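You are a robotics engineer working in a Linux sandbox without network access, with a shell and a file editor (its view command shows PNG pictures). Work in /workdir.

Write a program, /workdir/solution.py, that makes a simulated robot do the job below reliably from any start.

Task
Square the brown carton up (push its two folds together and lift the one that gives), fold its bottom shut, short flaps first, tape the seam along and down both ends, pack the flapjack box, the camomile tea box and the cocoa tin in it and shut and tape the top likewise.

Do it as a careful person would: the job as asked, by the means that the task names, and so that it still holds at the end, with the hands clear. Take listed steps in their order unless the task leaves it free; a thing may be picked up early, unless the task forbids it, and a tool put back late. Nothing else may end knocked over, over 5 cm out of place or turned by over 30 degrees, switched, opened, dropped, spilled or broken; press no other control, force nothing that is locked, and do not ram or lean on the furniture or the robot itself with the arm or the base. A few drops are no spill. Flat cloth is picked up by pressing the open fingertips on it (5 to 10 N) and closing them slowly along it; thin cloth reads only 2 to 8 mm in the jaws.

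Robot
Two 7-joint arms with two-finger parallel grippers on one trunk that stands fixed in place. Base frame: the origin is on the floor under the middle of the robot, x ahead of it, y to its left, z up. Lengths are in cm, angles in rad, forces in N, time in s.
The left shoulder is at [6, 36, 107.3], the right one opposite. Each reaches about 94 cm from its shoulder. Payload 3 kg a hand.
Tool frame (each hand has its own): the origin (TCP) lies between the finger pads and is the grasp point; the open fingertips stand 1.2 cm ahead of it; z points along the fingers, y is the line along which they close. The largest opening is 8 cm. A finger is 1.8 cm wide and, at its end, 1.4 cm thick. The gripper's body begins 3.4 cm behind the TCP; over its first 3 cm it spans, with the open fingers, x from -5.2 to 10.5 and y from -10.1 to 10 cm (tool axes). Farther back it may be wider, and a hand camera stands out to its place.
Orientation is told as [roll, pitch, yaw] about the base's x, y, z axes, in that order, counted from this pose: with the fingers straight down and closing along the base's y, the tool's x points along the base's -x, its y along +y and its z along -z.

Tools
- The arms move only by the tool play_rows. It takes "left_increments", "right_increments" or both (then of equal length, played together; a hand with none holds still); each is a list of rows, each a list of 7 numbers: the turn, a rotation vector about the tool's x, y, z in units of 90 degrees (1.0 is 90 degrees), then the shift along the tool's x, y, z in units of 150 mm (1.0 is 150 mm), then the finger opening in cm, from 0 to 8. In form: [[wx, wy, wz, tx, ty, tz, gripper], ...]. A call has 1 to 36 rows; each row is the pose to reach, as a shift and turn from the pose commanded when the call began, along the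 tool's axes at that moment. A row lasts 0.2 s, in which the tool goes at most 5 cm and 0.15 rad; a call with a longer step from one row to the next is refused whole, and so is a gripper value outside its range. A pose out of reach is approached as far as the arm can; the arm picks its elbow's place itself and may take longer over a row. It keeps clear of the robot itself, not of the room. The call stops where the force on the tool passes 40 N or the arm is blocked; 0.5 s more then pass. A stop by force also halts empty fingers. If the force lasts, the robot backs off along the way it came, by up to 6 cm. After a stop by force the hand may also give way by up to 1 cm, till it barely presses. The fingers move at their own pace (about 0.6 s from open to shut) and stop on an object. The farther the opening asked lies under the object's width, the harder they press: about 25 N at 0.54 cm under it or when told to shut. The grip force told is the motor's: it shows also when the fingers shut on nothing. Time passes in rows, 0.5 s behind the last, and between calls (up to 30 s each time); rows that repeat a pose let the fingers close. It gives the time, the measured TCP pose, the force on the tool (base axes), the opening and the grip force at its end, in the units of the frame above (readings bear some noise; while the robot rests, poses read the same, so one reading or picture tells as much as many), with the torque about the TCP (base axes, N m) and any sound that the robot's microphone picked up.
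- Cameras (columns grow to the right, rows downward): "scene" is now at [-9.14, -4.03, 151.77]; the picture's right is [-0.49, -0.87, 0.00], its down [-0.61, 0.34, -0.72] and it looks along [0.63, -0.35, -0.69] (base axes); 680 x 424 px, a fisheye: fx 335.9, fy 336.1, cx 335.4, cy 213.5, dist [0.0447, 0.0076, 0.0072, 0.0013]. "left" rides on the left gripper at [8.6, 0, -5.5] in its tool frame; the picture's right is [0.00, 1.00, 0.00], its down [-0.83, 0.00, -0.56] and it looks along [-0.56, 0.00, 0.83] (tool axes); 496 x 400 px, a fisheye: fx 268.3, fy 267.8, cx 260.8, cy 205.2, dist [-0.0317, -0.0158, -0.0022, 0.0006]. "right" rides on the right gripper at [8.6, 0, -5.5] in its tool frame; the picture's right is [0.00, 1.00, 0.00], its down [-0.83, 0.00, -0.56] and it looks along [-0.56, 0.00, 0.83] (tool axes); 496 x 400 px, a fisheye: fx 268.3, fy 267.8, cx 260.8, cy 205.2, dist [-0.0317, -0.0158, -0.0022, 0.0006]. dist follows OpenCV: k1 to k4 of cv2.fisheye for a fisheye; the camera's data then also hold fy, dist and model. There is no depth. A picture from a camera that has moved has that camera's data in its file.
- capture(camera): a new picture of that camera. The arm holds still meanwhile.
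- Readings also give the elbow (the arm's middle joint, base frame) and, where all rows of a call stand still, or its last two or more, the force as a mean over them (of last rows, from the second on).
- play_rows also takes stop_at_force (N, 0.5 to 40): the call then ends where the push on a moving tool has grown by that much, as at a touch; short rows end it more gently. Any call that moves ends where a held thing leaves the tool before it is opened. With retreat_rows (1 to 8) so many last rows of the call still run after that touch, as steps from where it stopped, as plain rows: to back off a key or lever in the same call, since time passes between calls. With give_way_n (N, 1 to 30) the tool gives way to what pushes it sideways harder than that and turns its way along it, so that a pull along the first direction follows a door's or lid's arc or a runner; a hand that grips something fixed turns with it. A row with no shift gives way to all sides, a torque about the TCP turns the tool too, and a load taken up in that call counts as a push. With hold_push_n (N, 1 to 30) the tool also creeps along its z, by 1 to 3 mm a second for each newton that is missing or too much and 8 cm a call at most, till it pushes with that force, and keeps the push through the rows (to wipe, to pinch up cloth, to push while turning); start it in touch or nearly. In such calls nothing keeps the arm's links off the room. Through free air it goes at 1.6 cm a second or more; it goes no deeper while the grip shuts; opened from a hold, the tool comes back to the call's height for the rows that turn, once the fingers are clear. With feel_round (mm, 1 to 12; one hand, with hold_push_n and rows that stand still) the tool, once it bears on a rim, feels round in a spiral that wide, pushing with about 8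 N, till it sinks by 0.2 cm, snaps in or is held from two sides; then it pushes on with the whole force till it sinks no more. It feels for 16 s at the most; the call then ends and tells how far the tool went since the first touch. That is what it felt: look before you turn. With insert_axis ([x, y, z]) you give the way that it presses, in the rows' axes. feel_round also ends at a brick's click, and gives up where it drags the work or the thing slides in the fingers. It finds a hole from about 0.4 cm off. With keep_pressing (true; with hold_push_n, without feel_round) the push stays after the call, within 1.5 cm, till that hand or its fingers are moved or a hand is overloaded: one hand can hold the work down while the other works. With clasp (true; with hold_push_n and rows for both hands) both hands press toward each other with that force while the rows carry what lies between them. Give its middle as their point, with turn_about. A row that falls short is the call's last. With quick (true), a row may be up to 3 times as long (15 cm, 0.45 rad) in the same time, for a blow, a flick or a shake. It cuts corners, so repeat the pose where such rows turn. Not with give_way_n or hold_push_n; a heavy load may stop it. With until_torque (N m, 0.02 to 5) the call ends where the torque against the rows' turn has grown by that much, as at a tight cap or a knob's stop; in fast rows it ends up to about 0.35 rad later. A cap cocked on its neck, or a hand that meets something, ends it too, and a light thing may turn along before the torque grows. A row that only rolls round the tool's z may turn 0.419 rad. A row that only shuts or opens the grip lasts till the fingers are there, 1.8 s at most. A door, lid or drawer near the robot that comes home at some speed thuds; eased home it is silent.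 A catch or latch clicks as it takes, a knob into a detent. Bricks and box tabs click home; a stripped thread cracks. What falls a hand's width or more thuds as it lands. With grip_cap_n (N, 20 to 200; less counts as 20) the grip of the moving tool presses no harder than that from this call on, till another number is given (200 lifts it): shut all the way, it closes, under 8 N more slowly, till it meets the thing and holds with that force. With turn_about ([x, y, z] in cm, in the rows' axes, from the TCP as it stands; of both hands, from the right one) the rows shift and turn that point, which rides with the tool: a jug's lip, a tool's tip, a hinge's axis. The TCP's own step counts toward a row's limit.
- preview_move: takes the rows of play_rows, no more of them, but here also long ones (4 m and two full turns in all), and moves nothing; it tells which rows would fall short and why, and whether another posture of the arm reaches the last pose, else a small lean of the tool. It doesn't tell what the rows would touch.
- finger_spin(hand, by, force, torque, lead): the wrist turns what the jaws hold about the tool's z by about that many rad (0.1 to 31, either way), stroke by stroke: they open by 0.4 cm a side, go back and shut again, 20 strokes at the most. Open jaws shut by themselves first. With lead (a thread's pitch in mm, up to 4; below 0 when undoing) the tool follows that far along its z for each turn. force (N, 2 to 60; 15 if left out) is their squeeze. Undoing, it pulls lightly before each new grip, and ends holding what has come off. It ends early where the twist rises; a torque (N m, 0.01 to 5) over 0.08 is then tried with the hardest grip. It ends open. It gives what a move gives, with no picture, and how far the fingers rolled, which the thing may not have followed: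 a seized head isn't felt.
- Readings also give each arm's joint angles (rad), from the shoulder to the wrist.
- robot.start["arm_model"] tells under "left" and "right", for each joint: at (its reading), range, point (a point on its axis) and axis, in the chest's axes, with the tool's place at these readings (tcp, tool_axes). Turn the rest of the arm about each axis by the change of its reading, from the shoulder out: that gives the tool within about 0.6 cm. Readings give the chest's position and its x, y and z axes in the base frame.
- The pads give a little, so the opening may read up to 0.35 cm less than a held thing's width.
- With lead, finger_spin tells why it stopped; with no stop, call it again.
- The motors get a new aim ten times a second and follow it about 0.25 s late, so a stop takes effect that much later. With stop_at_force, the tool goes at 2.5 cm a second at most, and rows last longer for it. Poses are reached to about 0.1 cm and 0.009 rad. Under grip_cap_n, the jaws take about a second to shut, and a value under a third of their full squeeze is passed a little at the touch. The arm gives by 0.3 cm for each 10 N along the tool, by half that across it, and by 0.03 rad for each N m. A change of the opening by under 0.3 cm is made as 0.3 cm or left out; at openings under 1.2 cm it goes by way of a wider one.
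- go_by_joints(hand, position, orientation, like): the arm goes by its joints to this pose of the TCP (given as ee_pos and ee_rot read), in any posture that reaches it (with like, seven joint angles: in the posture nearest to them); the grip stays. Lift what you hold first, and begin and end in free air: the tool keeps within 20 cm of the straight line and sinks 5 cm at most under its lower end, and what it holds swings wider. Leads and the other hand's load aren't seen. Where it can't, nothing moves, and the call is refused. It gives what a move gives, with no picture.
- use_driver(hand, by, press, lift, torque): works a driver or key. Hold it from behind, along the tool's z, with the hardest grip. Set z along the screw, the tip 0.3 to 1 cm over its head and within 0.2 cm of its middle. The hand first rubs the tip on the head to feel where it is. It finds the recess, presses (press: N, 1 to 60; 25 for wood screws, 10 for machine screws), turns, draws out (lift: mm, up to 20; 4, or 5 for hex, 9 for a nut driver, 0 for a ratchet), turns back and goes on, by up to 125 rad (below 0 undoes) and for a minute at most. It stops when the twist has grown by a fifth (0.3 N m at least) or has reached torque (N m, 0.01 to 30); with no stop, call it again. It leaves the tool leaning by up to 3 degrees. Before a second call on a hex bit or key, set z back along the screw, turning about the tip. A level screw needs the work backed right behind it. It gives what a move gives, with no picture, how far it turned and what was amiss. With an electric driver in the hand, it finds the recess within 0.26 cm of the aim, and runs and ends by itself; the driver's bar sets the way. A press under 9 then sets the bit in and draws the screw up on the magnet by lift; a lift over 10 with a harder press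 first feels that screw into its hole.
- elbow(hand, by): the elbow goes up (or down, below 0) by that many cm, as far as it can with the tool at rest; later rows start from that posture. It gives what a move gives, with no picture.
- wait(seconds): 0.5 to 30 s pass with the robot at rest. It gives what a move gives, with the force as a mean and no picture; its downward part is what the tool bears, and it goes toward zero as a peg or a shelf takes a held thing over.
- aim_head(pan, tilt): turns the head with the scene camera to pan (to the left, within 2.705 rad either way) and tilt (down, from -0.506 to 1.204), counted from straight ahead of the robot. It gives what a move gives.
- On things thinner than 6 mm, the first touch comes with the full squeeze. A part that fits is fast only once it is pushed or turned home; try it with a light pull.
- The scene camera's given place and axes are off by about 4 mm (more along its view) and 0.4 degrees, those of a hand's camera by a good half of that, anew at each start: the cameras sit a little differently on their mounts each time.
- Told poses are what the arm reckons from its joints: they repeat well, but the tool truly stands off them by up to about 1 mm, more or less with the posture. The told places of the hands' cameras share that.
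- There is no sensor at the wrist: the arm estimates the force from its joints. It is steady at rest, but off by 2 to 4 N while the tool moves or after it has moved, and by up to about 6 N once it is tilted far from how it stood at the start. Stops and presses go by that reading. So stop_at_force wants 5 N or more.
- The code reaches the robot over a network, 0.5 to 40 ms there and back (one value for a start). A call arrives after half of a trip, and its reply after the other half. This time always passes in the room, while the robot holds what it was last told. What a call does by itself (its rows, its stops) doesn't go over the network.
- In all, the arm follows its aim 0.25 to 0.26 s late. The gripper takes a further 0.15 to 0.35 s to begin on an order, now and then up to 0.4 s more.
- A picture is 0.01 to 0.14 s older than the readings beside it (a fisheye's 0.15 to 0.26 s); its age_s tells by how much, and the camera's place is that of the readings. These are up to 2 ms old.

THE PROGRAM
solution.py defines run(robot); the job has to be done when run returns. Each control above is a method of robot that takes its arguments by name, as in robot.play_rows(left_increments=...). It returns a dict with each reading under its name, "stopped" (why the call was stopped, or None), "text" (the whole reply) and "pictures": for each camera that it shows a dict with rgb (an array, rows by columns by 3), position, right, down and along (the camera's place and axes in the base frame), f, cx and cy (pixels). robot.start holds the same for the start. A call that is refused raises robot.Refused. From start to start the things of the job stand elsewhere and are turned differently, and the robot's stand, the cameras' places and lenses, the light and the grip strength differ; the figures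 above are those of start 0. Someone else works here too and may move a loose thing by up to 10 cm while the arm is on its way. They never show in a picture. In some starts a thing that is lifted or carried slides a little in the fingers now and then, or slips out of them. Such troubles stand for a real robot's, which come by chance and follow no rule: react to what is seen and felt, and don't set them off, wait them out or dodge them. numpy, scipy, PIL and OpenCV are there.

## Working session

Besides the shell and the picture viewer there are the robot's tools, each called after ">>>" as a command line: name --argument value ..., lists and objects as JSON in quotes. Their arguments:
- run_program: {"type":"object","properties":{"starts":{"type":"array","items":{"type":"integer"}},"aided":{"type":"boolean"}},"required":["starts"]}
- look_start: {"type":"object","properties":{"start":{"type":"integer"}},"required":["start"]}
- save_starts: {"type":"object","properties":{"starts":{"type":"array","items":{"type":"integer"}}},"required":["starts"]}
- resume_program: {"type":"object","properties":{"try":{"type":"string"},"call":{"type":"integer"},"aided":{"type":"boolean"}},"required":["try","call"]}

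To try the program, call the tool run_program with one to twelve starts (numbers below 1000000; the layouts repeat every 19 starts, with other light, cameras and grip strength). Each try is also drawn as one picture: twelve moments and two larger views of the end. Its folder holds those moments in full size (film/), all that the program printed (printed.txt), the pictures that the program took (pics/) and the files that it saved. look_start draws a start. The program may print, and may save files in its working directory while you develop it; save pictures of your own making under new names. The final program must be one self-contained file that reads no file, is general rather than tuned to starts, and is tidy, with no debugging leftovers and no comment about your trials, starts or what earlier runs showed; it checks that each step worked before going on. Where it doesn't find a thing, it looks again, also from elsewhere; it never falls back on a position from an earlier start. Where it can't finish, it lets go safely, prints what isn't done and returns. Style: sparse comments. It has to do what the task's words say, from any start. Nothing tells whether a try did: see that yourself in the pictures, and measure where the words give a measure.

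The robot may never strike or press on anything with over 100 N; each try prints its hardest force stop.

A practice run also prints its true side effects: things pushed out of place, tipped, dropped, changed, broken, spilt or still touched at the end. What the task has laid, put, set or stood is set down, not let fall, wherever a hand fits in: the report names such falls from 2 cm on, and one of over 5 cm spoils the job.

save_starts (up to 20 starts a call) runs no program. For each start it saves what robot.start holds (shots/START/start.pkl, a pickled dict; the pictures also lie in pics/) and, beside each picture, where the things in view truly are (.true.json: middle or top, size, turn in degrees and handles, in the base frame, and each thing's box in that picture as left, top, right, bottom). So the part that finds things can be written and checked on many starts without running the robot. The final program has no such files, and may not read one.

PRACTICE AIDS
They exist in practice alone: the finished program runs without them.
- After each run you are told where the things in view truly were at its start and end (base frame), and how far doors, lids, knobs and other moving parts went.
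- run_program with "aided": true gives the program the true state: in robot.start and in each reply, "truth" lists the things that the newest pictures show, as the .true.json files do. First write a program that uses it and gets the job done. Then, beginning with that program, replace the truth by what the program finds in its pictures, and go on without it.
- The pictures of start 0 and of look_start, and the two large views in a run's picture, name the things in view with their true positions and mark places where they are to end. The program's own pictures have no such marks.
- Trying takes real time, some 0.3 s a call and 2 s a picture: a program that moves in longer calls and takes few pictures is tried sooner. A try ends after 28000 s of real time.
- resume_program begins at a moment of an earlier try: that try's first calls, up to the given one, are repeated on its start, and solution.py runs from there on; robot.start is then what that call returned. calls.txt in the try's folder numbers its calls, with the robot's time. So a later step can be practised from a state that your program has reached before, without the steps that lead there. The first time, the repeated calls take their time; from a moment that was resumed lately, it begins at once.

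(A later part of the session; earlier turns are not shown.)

```bash
cd /workdir && sed -n 420,900p solution.py
```

```text
        orange = np.minimum(within(red, 0.3, 0.6, 0.04), within(blue, -1.1, -0.42, 0.08))
        printed = np.clip(np.minimum(-bare, np.maximum(-board, yellow)), -1, 0.3)
        return {'board': board, 'clear': -board, 'bare': bare, 'lid': np.minimum(grey, np.maximum(busy, -0.3)),
                'orange': np.maximum(orange, np.minimum(within(red - blue, 0.2, 9, 0.05), 0)),
                'red': within(red, 0.58, 9, 0.1), 'steel': grey * 0.5,
                TIN: np.maximum(printed, within(np.minimum(red, blue), 0.04, 9, 0.04)),
                FLAPJACK: np.maximum(printed, within(red, -9, -0.13, 0.06)),
                TEA: np.maximum(printed, np.minimum(yellow, within(red, 0, 0.33, 0.05)))}

    def pixels(self, points):
        x, y, z = np.moveaxis((points - self.position) @ self.axes, -1, 0).astype(np.float32)
        radius, camera = np.hypot(x, y) + 1e-6, self.picture
        angle = np.minimum(np.arctan2(radius, z), 1.5)
        scale = angle * np.polyval([*camera['dist'][::-1], 1], angle * angle) / radius
        return np.stack([camera['f'] * x * scale + camera['cx'],
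                         camera['fy'] * y * scale + camera['cy']], -1).astype(np.float32)

    def sample(self, layer, points):
        pixels = self.pixels(points)
        if not pixels.size:
            return np.zeros(np.atleast_2d(pixels[..., 0]).shape + layer.shape[2:])
        return cv2.remap(layer, pixels.reshape(-1, *pixels.shape[-2:]), None, cv2.INTER_LINEAR)

    def uncovered(self, rgb, arms):
        """Marks the pixels that show neither the hands nor the lens's rim."""
        dark = (cv2.blur(rgb.max(2), (5, 5)) < 12).astype(np.uint8)
        _, parts = cv2.connectedComponents(dark)
        corners = parts[[0, 0, -1, -1], [0, -1, 0, -1]]
        seen = (~np.isin(parts, corners[corners > 0])).astype(np.float32)
        for hand in HANDS:
            pose, half = arms.measured(hand), arms.width(hand) / 2
            boxes = [((-2, 2), (k, k + 4.1), (-9, -3.3)) for k in np.linspace(-10.2, 6.1, 5)]
            for side in (1, -1):
                boxes += [((-1, 1), (side * (half - 0.1), side * (half + 1.6)), (-0.8, 1.3)),
                          ((-1.1, 1.1), (side * (half + 0.3), side * (half + 2.7)), (-3.4, -0.8))]
            if np.linalg.norm(pose.p - self.position) > 12:
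                boxes += [((-5, 5), (-5, 5), (-28, -5)), ((3, 10.5), (-1.5, 1.5), (-12, -4.5))]
            for box in boxes:
                points = pose.p + grid(*(np.linspace(*span, 3) for span in box)) @ pose.R.T
                if ((points - self.position) @ self.axes[:, 2]).min() > 0:
                    cv2.fillConvexPoly(seen, cv2.convexHull(self.pixels(points).astype(np.int32)), 0)
        return cv2.erode(seen, np.ones((5, 5)))


class Shape:
    """Sample points on a thing's faces and edges, in its own frame."""

    def __init__(self, spacing):
        self.spacing, self.faces, self.spots, self.edges = spacing, [], {}, []

    def steps(self, side, spacing):
        count = max(1, round(np.linalg.norm(side) / spacing))
        return (np.arange(count) + 0.5) / count

    def edge(self, start, side):
        self.edges += [(start + side * k, unit(side)) for k in self.steps(side, self.spacing / 2)]

    def line(self, points):
        for p, q in zip(points, points[1:]):
            self.edge(p, q - p)

    def paint(self, colour, corner, u, v):
        shares = grid(self.steps(u, self.spacing), self.steps(v, self.spacing))
        self.spots.setdefault(colour, []).extend(corner + shares @ np.array([u, v]))

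    def face(self, colour, corner, u, v, edges='bt'):
        """A parallelogram with some of its bottom, top, left and right edges."""
        self.faces.append((corner, np.linalg.inv(np.array([u, v, unit(np.cross(u, v))]))))
        if colour:
            self.paint(colour, corner, u, v)
        for name in edges:
            self.edge(*{'b': (corner, u), 't': (corner + v, u), 'l': (corner, v), 'r': (corner + u, v)}[name])

    def walls(self, colour, outline, side, edges='btl'):
        for p, q in zip(outline, np.roll(outline, -1, 0)):
            self.face(colour, p, q - p, side, edges)

    def box(self, colour, corner, u, v, w):
        self.walls(colour, [corner, corner + u, corner + u + v, corner + v], w)
        self.face(colour, corner + w, u, v, '')

    def ring(self, middle, radius):
        return [middle + toward(a) * radius for a in range(0, 360, 20)]

    def drum(self, colour, lid, foot, radius, height):
        self.walls(colour, self.ring(foot, radius), Z * height, 'bt')
        for end in (foot, foot + Z * height):
            for angle in (0, 45, 90, 135):
                u, v = toward(angle) * radius * 0.92, toward(angle + 90) * radius * 0.38
                self.face(None, end - u - v, 2 * u, 2 * v, '')
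            self.paint(lid, end - V(0.6, 0.6, 0) * radius, X * 1.2 * radius, Y * 1.2 * radius)

    def apron(self, colour, outline):
        """The table round a footprint."""
        for p, q in zip(outline, np.roll(outline, -1, 0)):
            out = np.cross(unit(q - p), Z)
            self.paint(colour, p + out * 0.5, q - p, out * self.spacing)

    def finish(self, R=np.eye(3), shift=0.0):
        corners, inverses = map(np.array, zip(*self.faces))
        self.corners, self.inverses = corners @ R.T + shift, R @ inverses
        self.edges = np.array(self.edges) @ R.T
        self.edges[:, 0] += shift
        self.spots = {colour: np.array(points) @ R.T + shift for colour, points in self.spots.items()}
        return self

    def visible(self, points, eye):
        start = (points[None] - self.corners[:, None]) @ self.inverses
        rays = eye - points
        rays = (rays / np.linalg.norm(rays, axis=1, keepdims=True)) @ self.inverses
        travel = -start[..., 2] / np.where(np.abs(rays[..., 2]) < 1e-6, 1e-6, rays[..., 2])
        hits = start[..., :2] + rays[..., :2] * travel[..., None]
        return ~((travel > 0.05) & (np.abs(hits - 0.5) < 0.5).all(-1)).any(0)

    def evidence(self, views, places, yaw, blur, from_above=False):
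        """For each place, how well each edge sample and each face sample agrees with the pictures."""
        R, middle = rot(Z, yaw), places.mean(0)
        edges, colours = [np.zeros((len(places), 1))], [np.zeros((len(places), 1))]
        for view in views:
            eye = Z * 999 if from_above else (view.position - middle) @ R
            points, tangents = np.moveaxis(self.edges[self.visible(self.edges[:, 0], eye)] @ R.T, 1, 0)
            run = view.pixels(middle + points + tangents * 0.3) - view.pixels(middle + points)
            double = 2 * np.arctan2(run[:, 0], -run[:, 1])
            found = view.sample(view.edges[blur], places[:, None] + points)
            edges.append(found[..., 0] * np.cos(double) + found[..., 1] * np.sin(double) - 0.2 * found[..., 2])
            for colour, spots in self.spots.items():
                spots = spots[self.visible(spots, eye)]
                colours.append(view.sample(view.colours[colour], places[:, None] + spots @ R.T))
        return np.hstack(edges), np.hstack(colours)

    def scores(self, views, places, yaw, blur, from_above=False):
        edges, colours = self.evidence(views, places, yaw, blur, from_above)
        return edges.mean(1) + colours.mean(1)

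    def polish(self, views, place, yaw, rounds, turning=True):
        """Searches ever closer round a pose; a round is (step, turn, blur)."""
        for step, turn, blur in rounds:
            places = grid(around(place[0], 5 * step, step), around(place[1], 5 * step, step), [place[2]])
            yaws = around(yaw, 5 * turn, turn) if turning else [yaw]
            scores = np.array([self.scores(views, places, y, blur) for y in yaws])
            i, j = np.unravel_index(scores.argmax(), scores.shape)
            place, yaw = places[j], yaws[i]
        return scores.max(), place, yaw

    def locate(self, views, places, yaws, tries, rounds=FINE):
        """The best pose, as (score, place, yaw), that grows out of one of the likeliest places."""
        if not len(places):
            return -1, None, None
        scores = np.array([self.scores(views, places, y, 3.0, np.ptp(places, axis=0).max() > 25) for y in yaws])
        fits = []
        for _ in range(tries):
            i, j = np.unravel_index(scores.argmax(), scores.shape)
            fits.append(self.polish(views, places[j], yaws[i], rounds, len(yaws) > 1))
            scores[:, np.linalg.norm(places - places[j], axis=1) < 3] = -9
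        return best(fits)


def rectangle(corner, u, v):
    return [corner, corner + u, corner + u + v, corner + v]


def item_shape(name, size, ground):
    shape, (length, width, height) = Shape(1.0), size
    if size == TOPPLED_TIN:
        shape.drum(TIN, 'steel', -Z * width / 2, height / 2, width)
        return shape.finish(rot(X, 90), Z * height / 2)
    if name == TIN:
        shape.drum(TIN, 'clear' if ground == 'board' else 'steel', V(0, 0, 0), width / 2, height)
        shape.line(shape.ring(Z * height, 2.0))
        shape.spots['lid'] = shape.ring(Z * height, 2.45)
        outline = shape.ring(V(0, 0, 0), width / 2 + 0.7)
    else:
        outline = rectangle(V(-length / 2, -width / 2, 0), X * length, Y * width)
        shape.box(name, outline[0], X * length, Y * width, Z * height)
    shape.apron(ground, outline)
    return shape.finish()


def gun_shape(tilt, rise):
    shape, roll = Shape(1.0), V(7.6, 2.45, -2.4)
    shape.box('red', V(-11.1, -1.1, -1.5), X * 12.3, Y * 2.2, Z * 3.0)
    shape.face('red', V(-11.1, -1.1, -1.5), X * 12.3, Y * 2.2, '')
    shape.drum('orange', 'red', roll, 5.3, 4.8)
    for end in (roll, roll + Z * 4.8):
        shape.spots['orange'] += shape.ring(end, 4.5)
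        shape.line(shape.ring(end, 3.7))
    if tilt:
        plate = V((0.35, 3.7, -2.7), (10.9, 3.7, -2.7), (19.1, -3.5, -2.7), (11, -3, -2.7), (0.35, -1.8, -2.7))
        shape.face('steel', plate[0], plate[1] - plate[0], -Y * 6.2, '')
        shape.face('steel', plate[1], (plate[2] - plate[1]) * 0.6, -Y * 2.8, '')
        shape.line([*plate, plate[0]])
    R = rot(Y, -rise) @ rot(X, tilt)
    middle = V(7.6, 2.45 * cs(tilt)[0], {0: 2.9, 180: 2.8, 90: 5.9, -90: 5.3}[tilt])
    return shape.finish(R, middle - R @ V(7.6, 2.45, 0))


def carton_shape(carton):
    shape, (co, si) = Shape(2.0), cs(carton.skew)
    length = X * 2 * (HALF_LENGTH + BOARD)
    if carton.stance == LYING:
        corner, depth = V(-HALF_LENGTH - BOARD, -WALL / 2 - FLAP, 0), Y * (WALL + 2 * FLAP)
        side = V(15 * co, 0, 15 * si + 2 * BOARD)
        if carton.skew < 5:
            shape.face('board', corner + V(BOARD, 0, 0.8), X * 37, depth, 'btlr')
            shape.apron('clear', rectangle(corner, X * 37.7, depth))
        else:
            shape.walls('board', rectangle(corner, length, side), depth)
            shape.apron('clear', rectangle(corner, length, depth))
        return shape.finish()
    side = V(15 * co * (1 if carton.stance == BOTTOM_UP else -1), 15 * si + 2 * BOARD, 0)
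    outline, height = rectangle(-(length + side) / 2, length, side), Z * (carton.rim - TABLE)
    shape.walls('board', outline, height)
    shape.apron('clear', outline)
    for name, p, q in zip(('right', 'far', 'left', 'near'), outline, np.roll(outline, -1, 0)):
        if name in carton.flaps:
            (co, si), way = cs(carton.flaps[name]), unit(q - p)
            inward = np.cross(Z, way)
            hinge = p + height + way * BOARD + inward * BOARD * (1 - co) + Z * BOARD * (si - (name not in HANDS))
            shape.face('board', hinge, q - p - way * 2 * BOARD, (Z * co + inward * si) * FLAP, 'tlr')
    if carton.taped:
        shape.face(None, height + V(-HALF_LENGTH, -TAPE / 2, BOARD + 0.1), X * 2 * HALF_LENGTH, Y * TAPE)
    return shape.finish()


class Eyes:
    """Finds the things in pictures by fitting their known shapes to edges and colours."""

    def likely_places(self, view, colours, height):
        places = grid(np.arange(42, 104), np.arange(-80, 56), [TABLE])
        rays = places - view.position
        places = places[np.hypot(rays[:, 0], rays[:, 1]) < -1.6 * rays[:, 2]]
        spread = cv2.dilate(np.maximum.reduce([view.colours[c] for c in colours]), np.ones((7, 7)))
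        return places[view.sample(spread, places + Z * height)[0] > 0.6]

    def table_edges(self, views):
        """The x of the table's front edge and the y of its left one."""
        view = views[0]
        xs, ys = np.arange(42, 59, 0.2), np.arange(28, 60, 0.2)
        light = np.median(view.sample(view.light, grid(xs, np.arange(-10, 28), [TABLE]).reshape(len(xs), -1, 3)), 1)
        front = xs[2 + np.argmax(light[4:] - light[:-4])]
        light = np.median(view.sample(view.light, grid(np.arange(57, 85), ys, [TABLE]).reshape(-1, len(ys), 3)), 0)
        return front, ys[3 + np.argmax(light[:-4] - light[4:] > 0.15)]

    def fit_item(self, view, name, size, places, ground):
        upright_tin = size == SIZES[TIN]
        yaws, tries = ([0], 6) if upright_tin else (range(0, 180, 12), 3)
        score, place, yaw = item_shape(name, size, ground).locate([view], places, yaws, tries)
        if score < 0.45:
            return -1, None
        lid = place + grid(around(0, size[0] / 2, 0.3), around(0, size[1] / 2, 0.3), [size[2]]) @ rot(Z, yaw).T
        coloured = upright_tin or (view.sample(view.colours[name], lid) > 0.4).mean() > 0.06
        if not coloured or view.sample(view.seen, lid).mean() < 0.6:
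            return -1, None
        return score, Block(place, yaw, size, name)

    def best_item(self, view, name, places, ground):
        sizes = [SIZES[name]] + [TOPPLED_TIN] * (name == TIN)
        return best(self.fit_item(view, name, size, places, ground) for size in sizes)[1]

    def item(self, view, name):
        colours = (TIN, 'lid') if name == TIN else (name,)
        return self.best_item(view, name, self.likely_places(view, colours, 5), 'bare')

    def packed(self, view, name, carton):
        """The item's pose if it is in the carton; one that lies askew is given the carton's middle."""
        for floor in (5.3, 0.5) if name == FLAPJACK else (0.5,):
            places = carton.place + grid(around(0, 9, 1), around(0, 5, 1), [floor]) @ rot(Z, carton.yaw).T
            item = self.best_item(view, name, places, 'board')
            if item:
                return item
        inside = carton.place + grid(around(0, 10.5, 0.25), around(0, 7, 0.25), [7]) @ rot(Z, carton.yaw).T
        layer = np.maximum(view.colours[name], view.colours['steel'] * 2 * (name == TIN))
        coloured = inside[view.sample(layer, inside)[0] > 0.7]
        if len(coloured) > {TIN: 130, TEA: 200, FLAPJACK: 50}[name]:
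            return Block(at_height(np.median(coloured, 0), TABLE + 0.5), carton.yaw + 90, SIZES[name], name)
        return None

    def gun(self, view):
        fits = []
        for tilt, rise in GUN_STANCES:
            places = self.likely_places(view, ['red'], 18 if rise < 0 else 4.4)
            fits.append((*gun_shape(tilt, rise).locate([view], places, range(-180, 180, 10), 2), tilt, rise))
            if fits[-1][0] > 1.0:
                break
        score, place, yaw, tilt, rise = best(fits)
        distinct = score > 0.5 and sum(fit[0] > score - 0.3 for fit in fits) == 1
        return Gun(place, wrap(yaw), tilt, rise) if distinct or score > 0.7 else None

    def flat_carton(self, views):
        places = grid(np.arange(50, 92, 1.5), np.arange(-45, 15, 1.5), [TABLE])
        score, place, yaw = carton_shape(Carton(LYING, None, 0, 2)).locate(views, places, range(-160, -19, 6), 2)
        return Carton(LYING, place, yaw, 2) if score > 1.1 else None

    def carton(self, views, guess, stances, spread=1):
        places = grid(around(guess.place[0], 12 * spread, 1.5), around(guess.place[1], 12 * spread, 1.5), [TABLE])
        fits = []
        for stance in stances:
            starts = []
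            for skew in (2, 25, 45, 65, 87) if stance == LYING else (87,):
                shape = carton_shape(Carton(stance, None, 0, skew))
                score, place, yaw = shape.locate(views, places, around(guess.yaw, 42 * spread, 7), 1, FINE[:1])
                starts.append((score, Carton(stance, place, yaw, skew)))
            fits.append(self.refine(views, best(starts)[1]))
        score, box = best(fits)
        return box if score > 0.85 else None

    def refine(self, views, box):
        """Fits the flaps, the skew and the pose in turn."""
        for step, rounds in ((3, FINE[:2]), (1.5, FINE[1:])):
            if box.stance != LYING:
                for side in ('right', 'left', 'far', 'near'):
                    box = self.likeliest(views, [replace(box, flaps={**box.flaps, side: a}, taped=False)
                                                 for a in np.arange(-72, 94, step)])
                box = self.likeliest(views, [box, replace(box, flaps=dict.fromkeys(box.flaps, 90), taped=True)])
            box = self.likeliest(views, [replace(box, skew=a) for a in around(box.skew, 4 * step, step / 2) if a > 0])
            score, box.place, box.yaw = carton_shape(box).polish(views, box.place, box.yaw, rounds)
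        return score, box

    def untaped(self, views, carton):
        """How many cm of the seam and of its two ends show no tape."""
        s, t, top = carton.along, carton.across, at_height(carton.place, carton.rim + BOARD)
        spots = [(top + s * k, Z) for k in range(-10, 11)]
        spots += [(top + s * end * 11.35 - Z * k, s * end) for end in (1, -1) for k in (1.5, 2.5, 3.5)]

        def covered(view, spot, normal):
            row = spot + V(-5, -1, 1, 5)[:, None] * t
            tint = view.sample(view.red - view.blue, row)[0]
            in_sight = unit(view.position - spot) @ normal > 0.12 and view.sample(view.seen, row).min() > 0.5
            return in_sight and tint[1:3].min() - tint[::3].mean() > 0.08

        return sum(not any(covered(view, *spot) for view in views) for spot in spots)

    def likeliest(self, views, boxes):
        def support(box):
            edges, colours = carton_shape(box).evidence(views, box.place[None], box.yaw, 1.2)
            return edges.sum() + np.minimum(colours, 0).sum()

        return max(boxes, key=support)


LOOK_SIDE = {'left': 110, 'right': -70}
LOOK_JOINTS = {'left': (0.2, -0.2, 0.1, 2.3, 0.5, 0.8, -1.2), 'right': (-0.1, 0.35, 0.25, 1.6, 0.35, 1.3, -1.9)}
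GUN_JOINTS = (-0.25, 0.7, 0, 1.6, 0, 0.9, 0)
REST_JOINTS = (0, 0, 0, 2, 0, 1.1, 0)
EDGE_JOINTS = (0, 0.55, 0.3, 1.6, 0.6, 1.3, -2.1)
FLIP_JOINTS = (-0.45, 0.7, 0.55, 2.35, 2.1, 1.2, -3.1)
SURVEY = {'left': Pose(V(58, 12, 113), down(0), 8.0), 'right': Pose(V(58, -42, 113), down(0), 8.0)}
LOOKOUTS = [('left', SURVEY['left']), ('right', SURVEY['right']),
            ('left', Pose(V(72, 22, 110), down(-80), 8.0)), ('right', Pose(V(72, -24, 110), down(80), 8.0)),
            ('left', Pose(V(56, 36, 110), down(0), 8.0))]
ASIDE = {'left': Pose(V(56, 26, 106), down(-30), 8.0), 'right': Pose(V(56, -42, 108), down(0), 8.0)}
SEAM_YAW = -28
GUN_READY = Gun(V(66, -44, TABLE), -100)
GUN_HEIGHT, GUN_PITCH, ROLLER = 2.9, 14, V(-18.2, -3.6, 0)
FAR_END = {BOTTOM_UP: ((-5, -70), (-3.5, -74), (-2, -78), (-0.1, -82)),
           UPRIGHT: ((-4.5, -65), (-3.6, -68), (-2.4, -72), (-1, -77), (-0.1, -80))}
# The short wall's angle; the push; the left tool's tilt, height and shift; the right tool's tilt, radius and shift.
SQUARING = V((6, 1.1, 9, 0.38, 0, 15, 15, 0), (13, 1.0, 9, 0.38, 0, 15, 15, 0), (20, 0.9, 9, 0.38, 0, 15, 15, 0),
             (30, 0.7, 15, 0.55, 0, 15, 15, 0), (45, 0.5, 28, 0.95, 0.2, 15, 14.8, 0.2),
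             (60, 0.3, 40, 1.3, 0.3, 15, 14.6, 0.3), (75, 0.2, 47, 1.5, 0, 20, 14.4, 0.35),
             (85, 0.1, 56, 2.4, 0, 20, 14.2, 0.35), (92, 0.1, 61, 2.9, -0.3, 20, 14.1, 0.35))
# The hand's pitch, its offset along the thing, and its offset from the seam.
PACKING = {TIN: (22, 0.0, 1.3), TEA: (17, 1.3, 1.3), FLAPJACK: (10, 0.0, 0.0)}
PACKING_DEPTH = 0.3


def hand_points(pose):
    half = pose.gap / 2
    points = [(0.9, half, 1.2), (-0.9, half, 1.2), (0.9, half + 1.4, 1.2), (-0.9, half + 1.4, 1.2),
              (0, half + 2.6, -2.4), (1.8, 10.1, -3.4), (-1.8, 10.1, -3.4), (1.8, 5, -3.4), (-1.8, 5, -3.4),
              (-5.2, 1.7, -4.2), (10.3, 1.3, -5), (7.7, 1.3, -4.5), (4, 4, -12), (-4, 4, -12)]
    points = np.array(points)
    return pose.p + np.vstack([points, points * V(1, -1, 1)]) @ pose.R.T


def clearance(pose, blocks):
    points = hand_points(pose)
    return min([b.distance(points).min() for b in blocks] + [points[:, 2].min() - TABLE + 0.5])


def can_take(hand, pose):
    middle = MIDDLE_YAW[hand]
    return spare_reach(hand, pose) > 1 and abs(wrap(yaw_of(pose.R), middle) - middle) < 140


def edge_press(angle):
    """How far to press on a flap's edge so that it follows the fingertip."""
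    return np.interp(angle, (0, 8, 20, 40, 55, 82), (0.4, 0.5, 0.5, 0.35, 0.25, 0.1))


def gun_pose(roller, across, lean):
    """The hand's pose for a place of the gun's roller; at lean 0 the gun hangs straight down."""
    R = rot(across, -lean) @ frame(across, Z)
    return Pose(roller - R @ ROLLER, R @ rot(Y, GUN_PITCH))


def gun_raised(gun, angle):
    """The hand's pose with the gun's tail raised and its nose still on the table."""
    co, si = cs(angle)
    return Pose(gun.point(0, 0, 19.4 * si + GUN_HEIGHT * co + (0.3 if angle else 0)),
                down(gun.yaw, angle + GUN_PITCH))


class Job:
    def __init__(self, robot):
        self.robot, self.arms, self.eyes = robot, Arms(robot), Eyes()
        self.items, self.inside, self.lookouts = {}, {}, list(LOOKOUTS)
        self.front = self.left_edge = self.carton = self.gun = self.gun_home = self.work = None

    # Looking

    def go(self, high=104, **poses):
        """Rises, goes across and comes down."""
        ways = {}
        for hand, pose in poses.items():
            now = self.arms.aim[hand]
            ways[hand] = [now.at(max(now.p[2], high)), pose.at(max(pose.p[2], high)), pose]
        self.arms.travel(**ways)

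    def look_pose(self, hand, around):
        side = toward(LOOK_SIDE[hand])
        return Pose(at_height(around + side * 20, 108.6), leaning(side, 25), 8.0)

    def stand_back(self, hands=HANDS):
        poses = {h: self.look_pose(h, self.work) for h in hands}
        self.go(**poses)
        for h in hands:
            if np.abs(self.arms.joints(h) - LOOK_JOINTS[h]).max() > 0.6:
                self.arms.repose(h, poses[h], LOOK_JOINTS[h])

    def view(self, camera):
        return View(self.arms.picture(camera), self.arms)

    def search(self, what, recognise, hands=HANDS):
        for hand, pose in self.lookouts:
            if hand in hands:
                self.go(**{hand: pose})
                found = recognise(self.view(hand))
                if found:
                    return found
        raise Trouble(f'the {what} is not to be seen')

    def see_carton(self, *stances, hands=HANDS):
        self.stand_back(hands)
        self.views = [self.view(h) for h in hands]
        self.carton = self.eyes.carton(self.views, self.carton, stances) or self.search(
            'carton', lambda view: self.eyes.carton([*self.views, view], self.carton, stances, 2), hands)
        return self.carton

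    def survey(self):
        self.robot.aim_head(pan=-0.15, tilt=0.72)
        self.go(**SURVEY)
        views = [self.view(h) for h in HANDS]
        self.front, self.left_edge = self.eyes.table_edges(views)
        self.work = V(max(self.front + 9.5, 62), -3, TABLE)
        self.carton = self.eyes.flat_carton(views) or self.search('carton', lambda v: self.eyes.flat_carton([v]))
        self.gun = self.eyes.gun(views[1]) or self.search('tape gun', self.eyes.gun)
        for name in SIZES:
            self.items[name] = self.eyes.item(views[0], name) or self.find_item(name)

    # The things to pack

    def find_item(self, name):
        self.items[name] = self.search(name, lambda view: self.eyes.item(view, name))
        return self.items[name]

    def see_item(self, name):
        self.items[name] = self.eyes.item(self.view('left'), name) or self.find_item(name)
        return self.items[name]

    def obstacles(self, name):
        others = [item for other, item in self.items.items() if other != name]
        return others + (self.carton.blocks() if self.carton.stance != LYING else [])

    def plan_hold(self, item, grips, depth):
        """The best hold on an item among (pitch, offset toward the camera), or None."""
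        gap = min(8.0, item.size[1] + 2.6)
        holds = []
        for yaw in range(-180, 180, 30) if item.round else (item.yaw, item.yaw + 180):
            for pitch, offset in grips:
                if abs(offset) > item.size[0] / 2 - 2:
```

```bash
cd /workdir && sed -n 900,1300p solution.py
```

```text
                if abs(offset) > item.size[0] / 2 - 2:
                    continue
                spot = item.place - toward(yaw) * offset + Z * (item.size[2] - depth)
                pose = Pose(spot, down(yaw, pitch), gap)
                room = clearance(pose, self.obstacles(item.name))
                cost = abs(pitch) / 15 + abs(offset) / 2 + abs(wrap(yaw + 70)) / 150 - min(room, 2)
                cost += np.linalg.norm(turn_between(pose.R, self.arms.aim['left'].R)) / 6
                if room > 0.4 and can_take('left', pose):
                    holds.append((-cost, pose))
        return best(holds)[1] if holds else None

    def take(self, name, grips, depth, high):
        """Grips an item after a last look from just above it; gives None if no hold suits."""
        for _ in range(5):
            before = self.items[name]
            plan = self.plan_hold(before, grips, depth)
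            if not plan:
                return None
            self.go(high, left=plan + Z * 9)
            item = self.see_item(name)
            plan = self.plan_hold(item, grips, depth)
            if plan and apart(item.place, before.place) < 2.5 and abs(wrap(item.yaw - before.yaw, 0, 180)) < 20:
                now = self.arms.aim['left']
                above = apart(plan.p, now.p) < 5 and np.linalg.norm(turn_between(plan.R, now.R)) < 0.6
                self.go(TABLE if above else high, left=plan + Z * 5)
                self.arms.approach('left', plan)
                self.arms.grip('left', item.size[1], 0.9, force=20)
                return plan
            self.lookouts.append(self.lookouts.pop(0))
        raise Trouble(f'the {name} does not stay put')

    def rake(self, name, high):
        """Draws an item that no hold reaches toward the arm, with the fingertips on its top."""
        for again in (True, False):
            item = self.items[name]
            way = unit(at_height(SHOULDER['left'] - item.place, 0))
            if self.carton.stance != LYING and apart(item.place, self.carton.place) < 25:
                way = unit(item.place - self.carton.place)
            ends = [item.place + toward(item.yaw) * k * (item.size[0] / 2 - 2.5) for k in (0, 0.5, -0.5, 1, -1)]
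            poses = [tip_at(p + Z * item.size[2], leaning(way, 38), 0.9, 1.0) for p in ends]
            pose = next((p for p in poses if spare_reach('left', p) > 0), None)
            pose = pose or max(poses, key=lambda p: spare_reach('left', p))
            if again:
                self.go(high, left=pose + Z * 8 + way * 3)
                self.see_item(name)
        self.go(pose.p[2] + 6, left=pose + Z * 1.2)
        self.arms.move('left', pose - Z * 0.25, step=0.3)
        self.arms.move('left', pose - Z * 0.25 + way * 9, step=1.2)
        self.items[name] = replace(self.items[name], place=self.items[name].place + way * 8)
        self.arms.travel(left=[pose + way * 9 + Z * 10])
        self.see_item(name)

    def slots(self):
        return [V(max(self.front + 7, 56) + 9.5 * k, min(self.left_edge - 8.5, 33), TABLE) for k in range(3)]

    def park(self, name, high):
        grips = [(pitch, offset) for pitch in (0, -12, -25, 20) for offset in (0, 3, -3)]
        for _ in range(3):
            hold = self.take(name, grips, 1.5, high)
            if hold:
                break
            self.rake(name, high)
        require(hold, f'the {name} is out of reach')
        self.set_aside(name, hold)

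    def set_down(self, goal, gap):
        """Lowers what the left hand holds till it rests, and lets go."""
        rests = self.arms.touch('left', goal, 14, 0.3) or self.arms.touch('left', goal - Z * 1.2, 6)
        require(rests, 'nothing bears the load')
        self.arms.release('left', gap)

    def set_aside(self, name, hold):
        item, others = self.items[name], self.obstacles(name)
        spread = np.linspace(-7, 7, 8)[:, None] * Y
        slot = min(self.slots(), key=lambda s: apart(s, item.place) + 100 * sum(
            b.distance(s + spread).min() < 5 for b in others))
        turn = rot(Z, -90 - yaw_of(hold.R))
        goal = Pose(slot + turn @ (hold.p - item.place) + Z * 0.1, turn @ hold.R)
        route = np.linspace(item.place, slot, 12)
        lift = Z * max([2] + [b.size[2] + 1.5 for b in others if b.distance(route).min() < 8])
        shut = hold.opened(0.0)
        self.arms.play({'left': self.arms.unwound('left', [shut + lift, goal + lift, goal + Z])}, step=3)
        self.set_down(goal, hold.gap)
        self.items[name] = replace(item, place=slot, yaw=90)
        self.arms.travel(left=[goal + Z * 9])

    def clear_table(self):
        """Sets the three things down in a row at the left, out of the carton's way."""
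        self.go(right=ASIDE['right'])
        for _ in range(9):
            waiting = [item for item in self.items.values() if min(apart(item.place, s) for s in self.slots()) > 2]
            if not waiting:
                return
            item = min(waiting, key=lambda i: -i.place[1] + 50 * (not self.plan_hold(i, [(0, 0), (-25, 0)], 1.5)))
            try:
                self.park(item.name, 88)
            except Trouble as trouble:
                self.recover(trouble)
                self.find_item(item.name)
        raise Trouble('the table is not clear')

    # Squaring the carton up

    def see_flat(self):
        middle = self.carton.place + self.carton.along * 7.5
        self.go(90, left=ASIDE['left'], right=Pose(at_height(middle - X * 6, 106), down(0), 8.0))
        self.carton = (self.eyes.flat_carton([self.view('right')]) or
                       self.search('carton', lambda view: self.eyes.flat_carton([view])))
        return self.carton

    def slide_flat(self):
        """Slides the flat carton to where both hands reach its folds."""
        gun_side = max(self.gun.point(7.6, 2.5)[1] + 5.4, self.gun.point(-11)[1], self.gun.point(19)[1])
        goal = Carton(LYING, V(66, np.clip(gun_side + 33, -10, -5), TABLE), -94)

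        def pressing(flat, along, height, swing=90, pitch=0):
            return tip_at(flat.place + flat.along * along + Z * height, down(flat.yaw + swing, pitch),
                          0.9 if pitch else 0, 3.0)

        for _ in range(6):
            flat = self.see_flat()
            if apart(flat.place, goal.place) < 2.5 and abs(flat.yaw - goal.yaw) < 3.5:
                return flat
            reach = next((k for k in (21, 18, 15) if (flat.place + flat.along * k)[0] > self.front + 3), 12)
            spots, end = {'left': (-6, 0.55, -36 - (flat.yaw + goal.yaw) / 2, -18), 'right': (reach, 0.9)}, goal
            if spare_reach('left', pressing(flat, *spots['left'])) < 2:
                middle = flat.place + flat.along * 7.5
                shift = V(min(0, 65 - middle[0]), goal.place[1] - 7.5 - middle[1], 0)
                ends = [replace(flat, place=flat.place + shift + V(-0.3, 1, 0) * k) for k in range(12)]
                end = next((e for e in ends if spare_reach('left', pressing(e, *spots['left'])) > 4), ends[-1])
                spots = {'right': (7.5, 0.9)}
            stages = [replace(flat, place=flat.place + (end.place - flat.place) * k,
                              yaw=flat.yaw + (end.yaw - flat.yaw) * k) for k in np.linspace(0, 1, 9)]
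            ways = {h: [pressing(stage, *spot) for stage in stages] for h, spot in spots.items()}
            self.go(90, **{h: w[0] + Z * 1.5 for h, w in ways.items()})
            self.arms.play({h: w[:1] for h, w in ways.items()}, step=0.4)
            self.arms.play(ways, step=1.5, turn=0.06)
            self.arms.play({h: [w[-1] + Z * 3] for h, w in ways.items()})
            self.carton = end
        raise Trouble('the flat carton does not slide into place')

    def push_folds(self, tube):
        """Pushes the two folds together and follows the one that rises."""
        A, c, a = self.arms, tube.place, tube.along
        left_fold, hinge = c - a * HALF_LENGTH, c + a * HALF_LENGTH + Z * BOARD

        def squeezing(angle, slack=0.0):
            push, tilt, height, shift, right_tilt, radius, right_shift = (
                np.interp(angle, SQUARING[:, 0], column) for column in SQUARING.T[1:])
            co, si = cs(angle)
            return (tip_at(left_fold + a * (push + shift - slack) + Z * height, leaning(-a, tilt, False), 0.9, 4.0),
                    tip_at(hinge + a * (radius * co + right_shift - push + slack) + Z * radius * si,
                           leaning(a, right_tilt, False), 0.9, 4.0))

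        first = tube.skew if tube.skew > 8 else 2
        left, right = squeezing(first, 2.2)
        self.go(94, left=left + Z * 2, right=right + Z * 2)
        A.both([left], [right], step=0.5)
        self.carton = replace(tube, skew=30)
        A.both(*zip(squeezing(first)), step=0.3)
        require(A.force('left') @ a - A.force('right') @ a < -8 or first > 8, 'the fingers missed the folds')
        for angle in SQUARING[SQUARING[:, 0] > first, 0]:
            A.both(*zip(squeezing(angle)), step=1.0, turn=0.06)
        A.move('left', A.aim['left'] - a * 3 + Z * 5)

    def fold_first_flap(self, tube):
        """Holds the open tube down and folds a short bottom flap in, which keeps it square."""
        A, c, a, b = self.arms, tube.place, tube.along, tube.across
        press = tip_at(c - a * 7 + Z * 15.35, down(heading(b)), gap=6.0)
        A.travel(left=[A.aim['left'].at(96) - a * 5, press + Z * 4 - a * 5, press + Z * 1.2])
        A.move('left', press - Z * 0.6, step=0.4)
        require(A.force('left')[2] > 7, 'the carton did not open')
        A.move('right', A.aim['right'] + Z * 3 + a * 3, step=1)

        def pushing(angle, radius, swing):
            co, si = cs(angle)
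            fingers = b * cs(swing)[1] - a * cs(swing)[0]
            stand_off = BOARD + 1.4 * abs(cs(angle - swing)[1])
            point = c + a * 10.65 - b * 5.2 + Z * 10 - (b * co + a * si) * radius + (a * co - b * si) * stand_off
            return tip_at(point, frame(fingers, Z))

        start = pushing(-15, 5.5, 0)
        A.travel(right=[A.aim['right'].at(96) + a * 10, start + Z * 10 + a * 4, start])
        stroke = [pushing(*w) for w in ((10, 5.5, 0), (30, 5.5, 5), (50, 5.5, 10), (70, 5, 18), (90, 4.5, 25))]
        A.move('right', *stroke, pushing(96, 4.2, 30), step=1.0)
        A.move('left', press + Z * 3, step=0.6)
        A.move('right', *stroke[::-1], start + a * 6, step=1.5)
        self.carton = replace(tube, skew=87)

    def stand_up(self, tube):
        """Pinches a corner of the upper bottom flap and tips the tube onto its top flaps."""
        A = self.arms
        lying = np.column_stack([tube.along, tube.across, Z])
        standing = np.column_stack([-Y, -Z, X])
        co, si = cs(tube.skew)
        middle = tube.place + tube.along * 7.5 * co + Z * (7.5 * si + 0.2)
        corner, fingers = V(8.5 + 7.5 * co, -11.5, 7.5 * si + BOARD), frame(V(-1, 1, 0), V(-1, -1, 0))
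        pinch = Pose(middle + lying @ corner, lying @ fingers, 4.0)
        self.go(left=ASIDE['left'].at(110))
        self.go(right=Pose(pinch.p + tube.along * 12 + Z * 8, down(-90, 45), 4.0))
        A.travel(right=[Pose(pinch.p + tube.along * 10 - tube.across * 3, frame(-tube.along, Z)),
                        pinch - pinch.R[:, 2] * 6])
        A.move('right', pinch, step=1)
        A.grip('right', BOARD, 0.2)
        goal, ways = V(66, -10, TABLE), []
        for share in np.linspace(0, 1, 10):
            R = blend(np.eye(3), standing @ lying.T, share) @ lying
            height = 13.05 * abs(R[2, 1]) + 7.7 * abs(R[2, 2]) + 1.0 + 1.5 * share
            ways.append(Pose(at_height(middle + (goal - middle) * share, TABLE + height) + R @ corner, R @ fingers))
        self.carton = Carton(BOTTOM_UP, goal, -90)
        A.move('right', *ways, step=2, turn=0.09)
        A.touch('right', ways[-1] - Z * 2.5, 12, 0.3)
        A.release('right', 4.0)
        A.travel(right=[A.aim['right'] - ways[-1].R[:, 2] * 7])

    def square_up(self):
        for _ in range(6):
            tube = self.slide_flat() if self.carton.skew < 8 else self.see_carton(LYING, BOTTOM_UP)
            if tube.stance == BOTTOM_UP:
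                return
            if tube.skew > 72:
                self.stand_up(tube)
            else:
                self.push_folds(tube)
                self.fold_first_flap(tube)
        raise Trouble('the carton does not stand')

    def bring_to_place(self, box):
        """Turns and slides the open carton by a long flap to where both arms can work on it."""
        A = self.arms
        for _ in range(4):
            turn = wrap(SEAM_YAW - box.yaw)
            if apart(box.place, self.work) < 1.8 and abs(turn) < 3.5:
                return box
            angle = box.flaps['right']
            pinch = Pose(box.flap_point('right', angle, FLAP - 1.2, BOARD / 2),
                         rot(box.along, -angle * (abs(angle) > 5)) @ down(box.yaw), 4.0)
            self.go(left=ASIDE['left'].at(110))
            self.go(106, right=pinch - pinch.R[:, 2] * 4)
            A.move('right', pinch, step=1.5)
            A.grip('right', BOARD, 0.2)
            ways = [Pose(box.place + (self.work - box.place) * k + rot(Z, turn * k) @ (pinch.p - box.place),
                         rot(Z, turn * k) @ pinch.R) for k in np.linspace(0, 1, 7)]
            self.carton = replace(box, place=self.work, yaw=SEAM_YAW)
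            A.move('right', *[w + Z * 0.3 for w in ways], ways[-1], step=2, turn=0.1)
            A.release('right', 4.0)
            A.travel(right=[ways[-1] + Z * 6])
            box = self.see_carton(box.stance)
        raise Trouble('the carton does not stay in its place')

    # Folding

    def fold_short_flap(self, box, side):
        """Starts the flap by its edge, then bends it well in, since it springs back."""
        hand = 'right' if side == 'far' else 'left'
        out, beside = box.outward(side), box.outward(hand)
        R = leaning(beside, -8)

        def by_edge(angle, press):
            return tip_at(box.flap_point(side, angle, FLAP, 0.25) + beside * 3.3 - Z * press, R, -0.9)

        def by_face(angle, press):
            corner = 1.4 * np.clip((90 - angle) / 5, -1, 1)
            spot = box.flap_point(side, angle, 4.5 + corner) + out * corner
            return tip_at(spot + beside * 3.3 - Z * press, R, -0.9)

        rest, high = box.flaps[side], box.rim + 13
        self.go(**{OTHER[hand]: ASIDE[OTHER[hand]].at(110)})
        if rest < 25:
            self.go(high, **{hand: by_edge(rest, -1.2)})
            self.arms.move(hand, *[by_edge(a, edge_press(a)) for a in np.linspace(rest, 92, 12)], step=0.6)
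            back = ((75, 0), (55, 0), (40, -0.3), (30, -1))
            self.arms.move(hand, *[by_edge(*w) for w in back], by_face(30, -0.5), step=1.5)
        else:
            self.go(high, **{hand: by_face(min(rest, 50) - 8, -1)})
        self.arms.move(hand, *[by_face(a, 0.15) for a in (45, 55, 70, 85, 95, 108, 122)], step=0.7)
        self.arms.move(hand, *[by_face(a, 0) for a in (105, 95, 85, 70, 55)], by_face(55, -9), step=1.5)

    def bend_out(self, box, angle):
        """Bends both long flaps outward at once, so that the carton stays where it is."""
        def bending(side, angle):
            return tip_at(box.flap_point(side, angle, 6, 0), leaning(box.outward(side), 8), 0.9, 6.0)

        first = {h: np.clip(box.flaps[h] + 8, 10, 18) for h in HANDS}
        self.go(**{h: bending(h, first[h]) + Z * 3 for h in HANDS})
        self.arms.play({h: [bending(h, a) for a in np.linspace(first[h], angle, 7)] for h in HANDS}, step=0.8)
        self.arms.play({h: [bending(h, angle * k) for k in (0.82, 0.64, 0.45)] for h in HANDS}, step=1.0)
        return self.see_carton(box.stance)

    def fold_short_flaps(self, box):
        waiting = ['far', 'near']
        for _ in range(5):
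            if max(box.long_flaps) > (4 if box.stance == UPRIGHT else 11):
                box = self.bring_to_place(self.bend_out(box, -14))
            self.fold_short_flap(box, waiting.pop(0))
            box = self.see_carton(box.stance)
            waiting = waiting or [side for side in ('far', 'near') if box.flaps[side] < 47]
            if not waiting:
                return box
        raise Trouble('a short flap does not stay folded')

    def seam_hold(self, box, press, gap=2.5):
        spot = at_height(box.place - box.along * 7.5, box.rim + BOARD - press)
        return tip_at(spot, down(box.yaw, -40), 0.9, gap)

    def fold_long_flaps(self, box):
        """Folds both long flaps over the short ones by their edges; the left hand then holds the seam shut."""
        A, s, t = self.arms, box.along, box.across

        def right_at(angle, press, radius=FLAP):
            spot = box.flap_point('right', angle, radius) + s * 7 - Z * press
            return tip_at(spot, leaning(-t, 30), 0.9 * np.clip((angle - 65) / 10, 0, 1))

        def left_at(angle, press):
            return tip_at(box.flap_point('left', angle, FLAP, 0.25) - s * 7.5 - Z * press, down(box.yaw, -40), 0.9)

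        def press_edge(hand, pose_at, last):
            first = box.flaps[hand]
            self.go(box.rim + 13, **{hand: pose_at(first, -1.2)})
            A.move(hand, pose_at(first, 0.4), step=0.4)
            A.move(hand, *[pose_at(a, edge_press(a)) for a in np.linspace(first, max(first, last), 8)], step=0.5)

        if box.flaps['right'] < 30:
            shorts = tip_at(at_height(box.place + t * 3.2, box.rim - 2.5), down(box.yaw - 90), gap=8.0)
            self.go(box.rim + 13, left=shorts + Z * 8)
            A.move('left', shorts + Z * 2.5, step=1)
            A.move('left', shorts, step=0.5)
            press_edge('right', right_at, 42)
            A.move('left', shorts + Z * 4, step=0.7)
            A.travel(left=[shorts + Z * 13, shorts + Z * 15 + t * 9 - s * 4])
        else:
            press_edge('right', right_at, 42)
        A.move('right', *[right_at(max(a, box.flaps['right']), 0.3) for a in (54, 65)], step=0.6)
        press_edge('left', left_at, 55)
        A.move('right', right_at(77, 0.3, 6.4), right_at(90, 0.3, 5.4), step=0.6)
        A.move('left', left_at(70, 0.15), left_at(82, 0.1), self.seam_hold(box, 0.1, 0.0), step=0.6)
        A.move('left', self.seam_hold(box, 0.1))
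        A.move('left', self.seam_hold(box, 1.15), step=0.3)
        require(A.force('left')[2] > 10, 'the long flaps are not held')
        A.move('right', A.aim['right'] + Z * 3, A.aim['right'] + Z * 12 - t * 12, step=2)

    # The tape gun

    def awkward(self, gun):
        """Whether the gun stands on edge, or its tail lies too near the carton or out of reach."""
        hold = self.tail_hold(gun, GUN_READY)[0]
        return (gun.on_edge or clearance(hold, self.carton.blocks()) < 1.5 or
                hold.p[0] > 86 or spare_reach('right', hold) < 0)

    def see_gun(self, pose):
        """Looks at the gun from above a pose, or failing that from afar."""
        gun = None
        if pose:
            hover = pose.opened(8.0) + Z * 14
            self.go(100, right=ASIDE['right'].at(104))
            self.arms.repose('right', hover.at(100), GUN_JOINTS)
            self.arms.travel(right=[hover])
            gun = self.eyes.gun(self.view('right'))
        self.gun = gun or self.search('tape gun', self.eyes.gun, ['right'])
        return self.gun

    def poke(self, start, end):
        """Brings the right fingertips above a point, leaning so that they can go on to another; gives both poses."""
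        blocks = self.carton.blocks()

        def ease(R):
            first, last = tip_at(start, R), tip_at(end, R)
            room = min(clearance(first, blocks + self.gun.blocks()) + 1, clearance(last, blocks),
                       spare_reach('right', first + Z * 4), spare_reach('right', last), 2)
            return room - abs(wrap(yaw_of(R) - 20)) / 200 - R[2, 2]

        R = max((rot(toward(side + 90), tilt) @ down(yaw) for side in (-175, -140, -105)
                 for tilt in (0, 15, 30, 42) for yaw in range(-75, 166, 15)), key=ease)
        first = tip_at(start, R)
        require(spare_reach('right', first) > -1, 'the tape gun is out of reach')
        self.go(100, right=first + Z * 4 - R[:, 2] * 10)
        self.arms.travel(2, right=[first + Z * 4, first + Z * 1.5])
        return first, tip_at(end, R)

    def rake_gun(self):
        """Draws a flat gun toward open table with the fingertips on its plate or handle."""
        A, gun = self.arms, self.gun
        spot = gun.point(7.6, 1, 5.5) if gun.tilt else gun.point(-2, 0, 4.6)
        stroke = at_height(GUN_READY.point(0) + X * 4 - spot, 0)
        stroke = unit(stroke) * np.clip(np.linalg.norm(stroke), 6, 22)
        require(A.touch('right', self.poke(spot, spot + stroke)[0] - Z * 1.8), 'the fingers missed the tape gun')
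        press = A.aim['right'] - Z * 0.4
        self.gun = replace(gun, place=gun.place + stroke)
        A.move('right', press, press + stroke, step=1.2)
        A.travel(right=[A.aim['right'] + Z * 10])

    def topple_gun(self):
        """Tips a gun that stands on edge toward open table."""
        gun = self.gun
        top = gun.point(7.6, 0, 10.9)
        way = min((toward(gun.yaw + k) for k in (90, -90)), key=lambda w: apart(top + w, GUN_READY.point(0, 4)))
        first, last = self.poke(top - way * 5.5 - Z * 2.8, top + way * 4)
        self.arms.move('right', first, last, step=0.8)
        self.gun = Gun(gun.place + way * 9, gun.yaw)
        self.arms.travel(right=[last + Z * 10])
```

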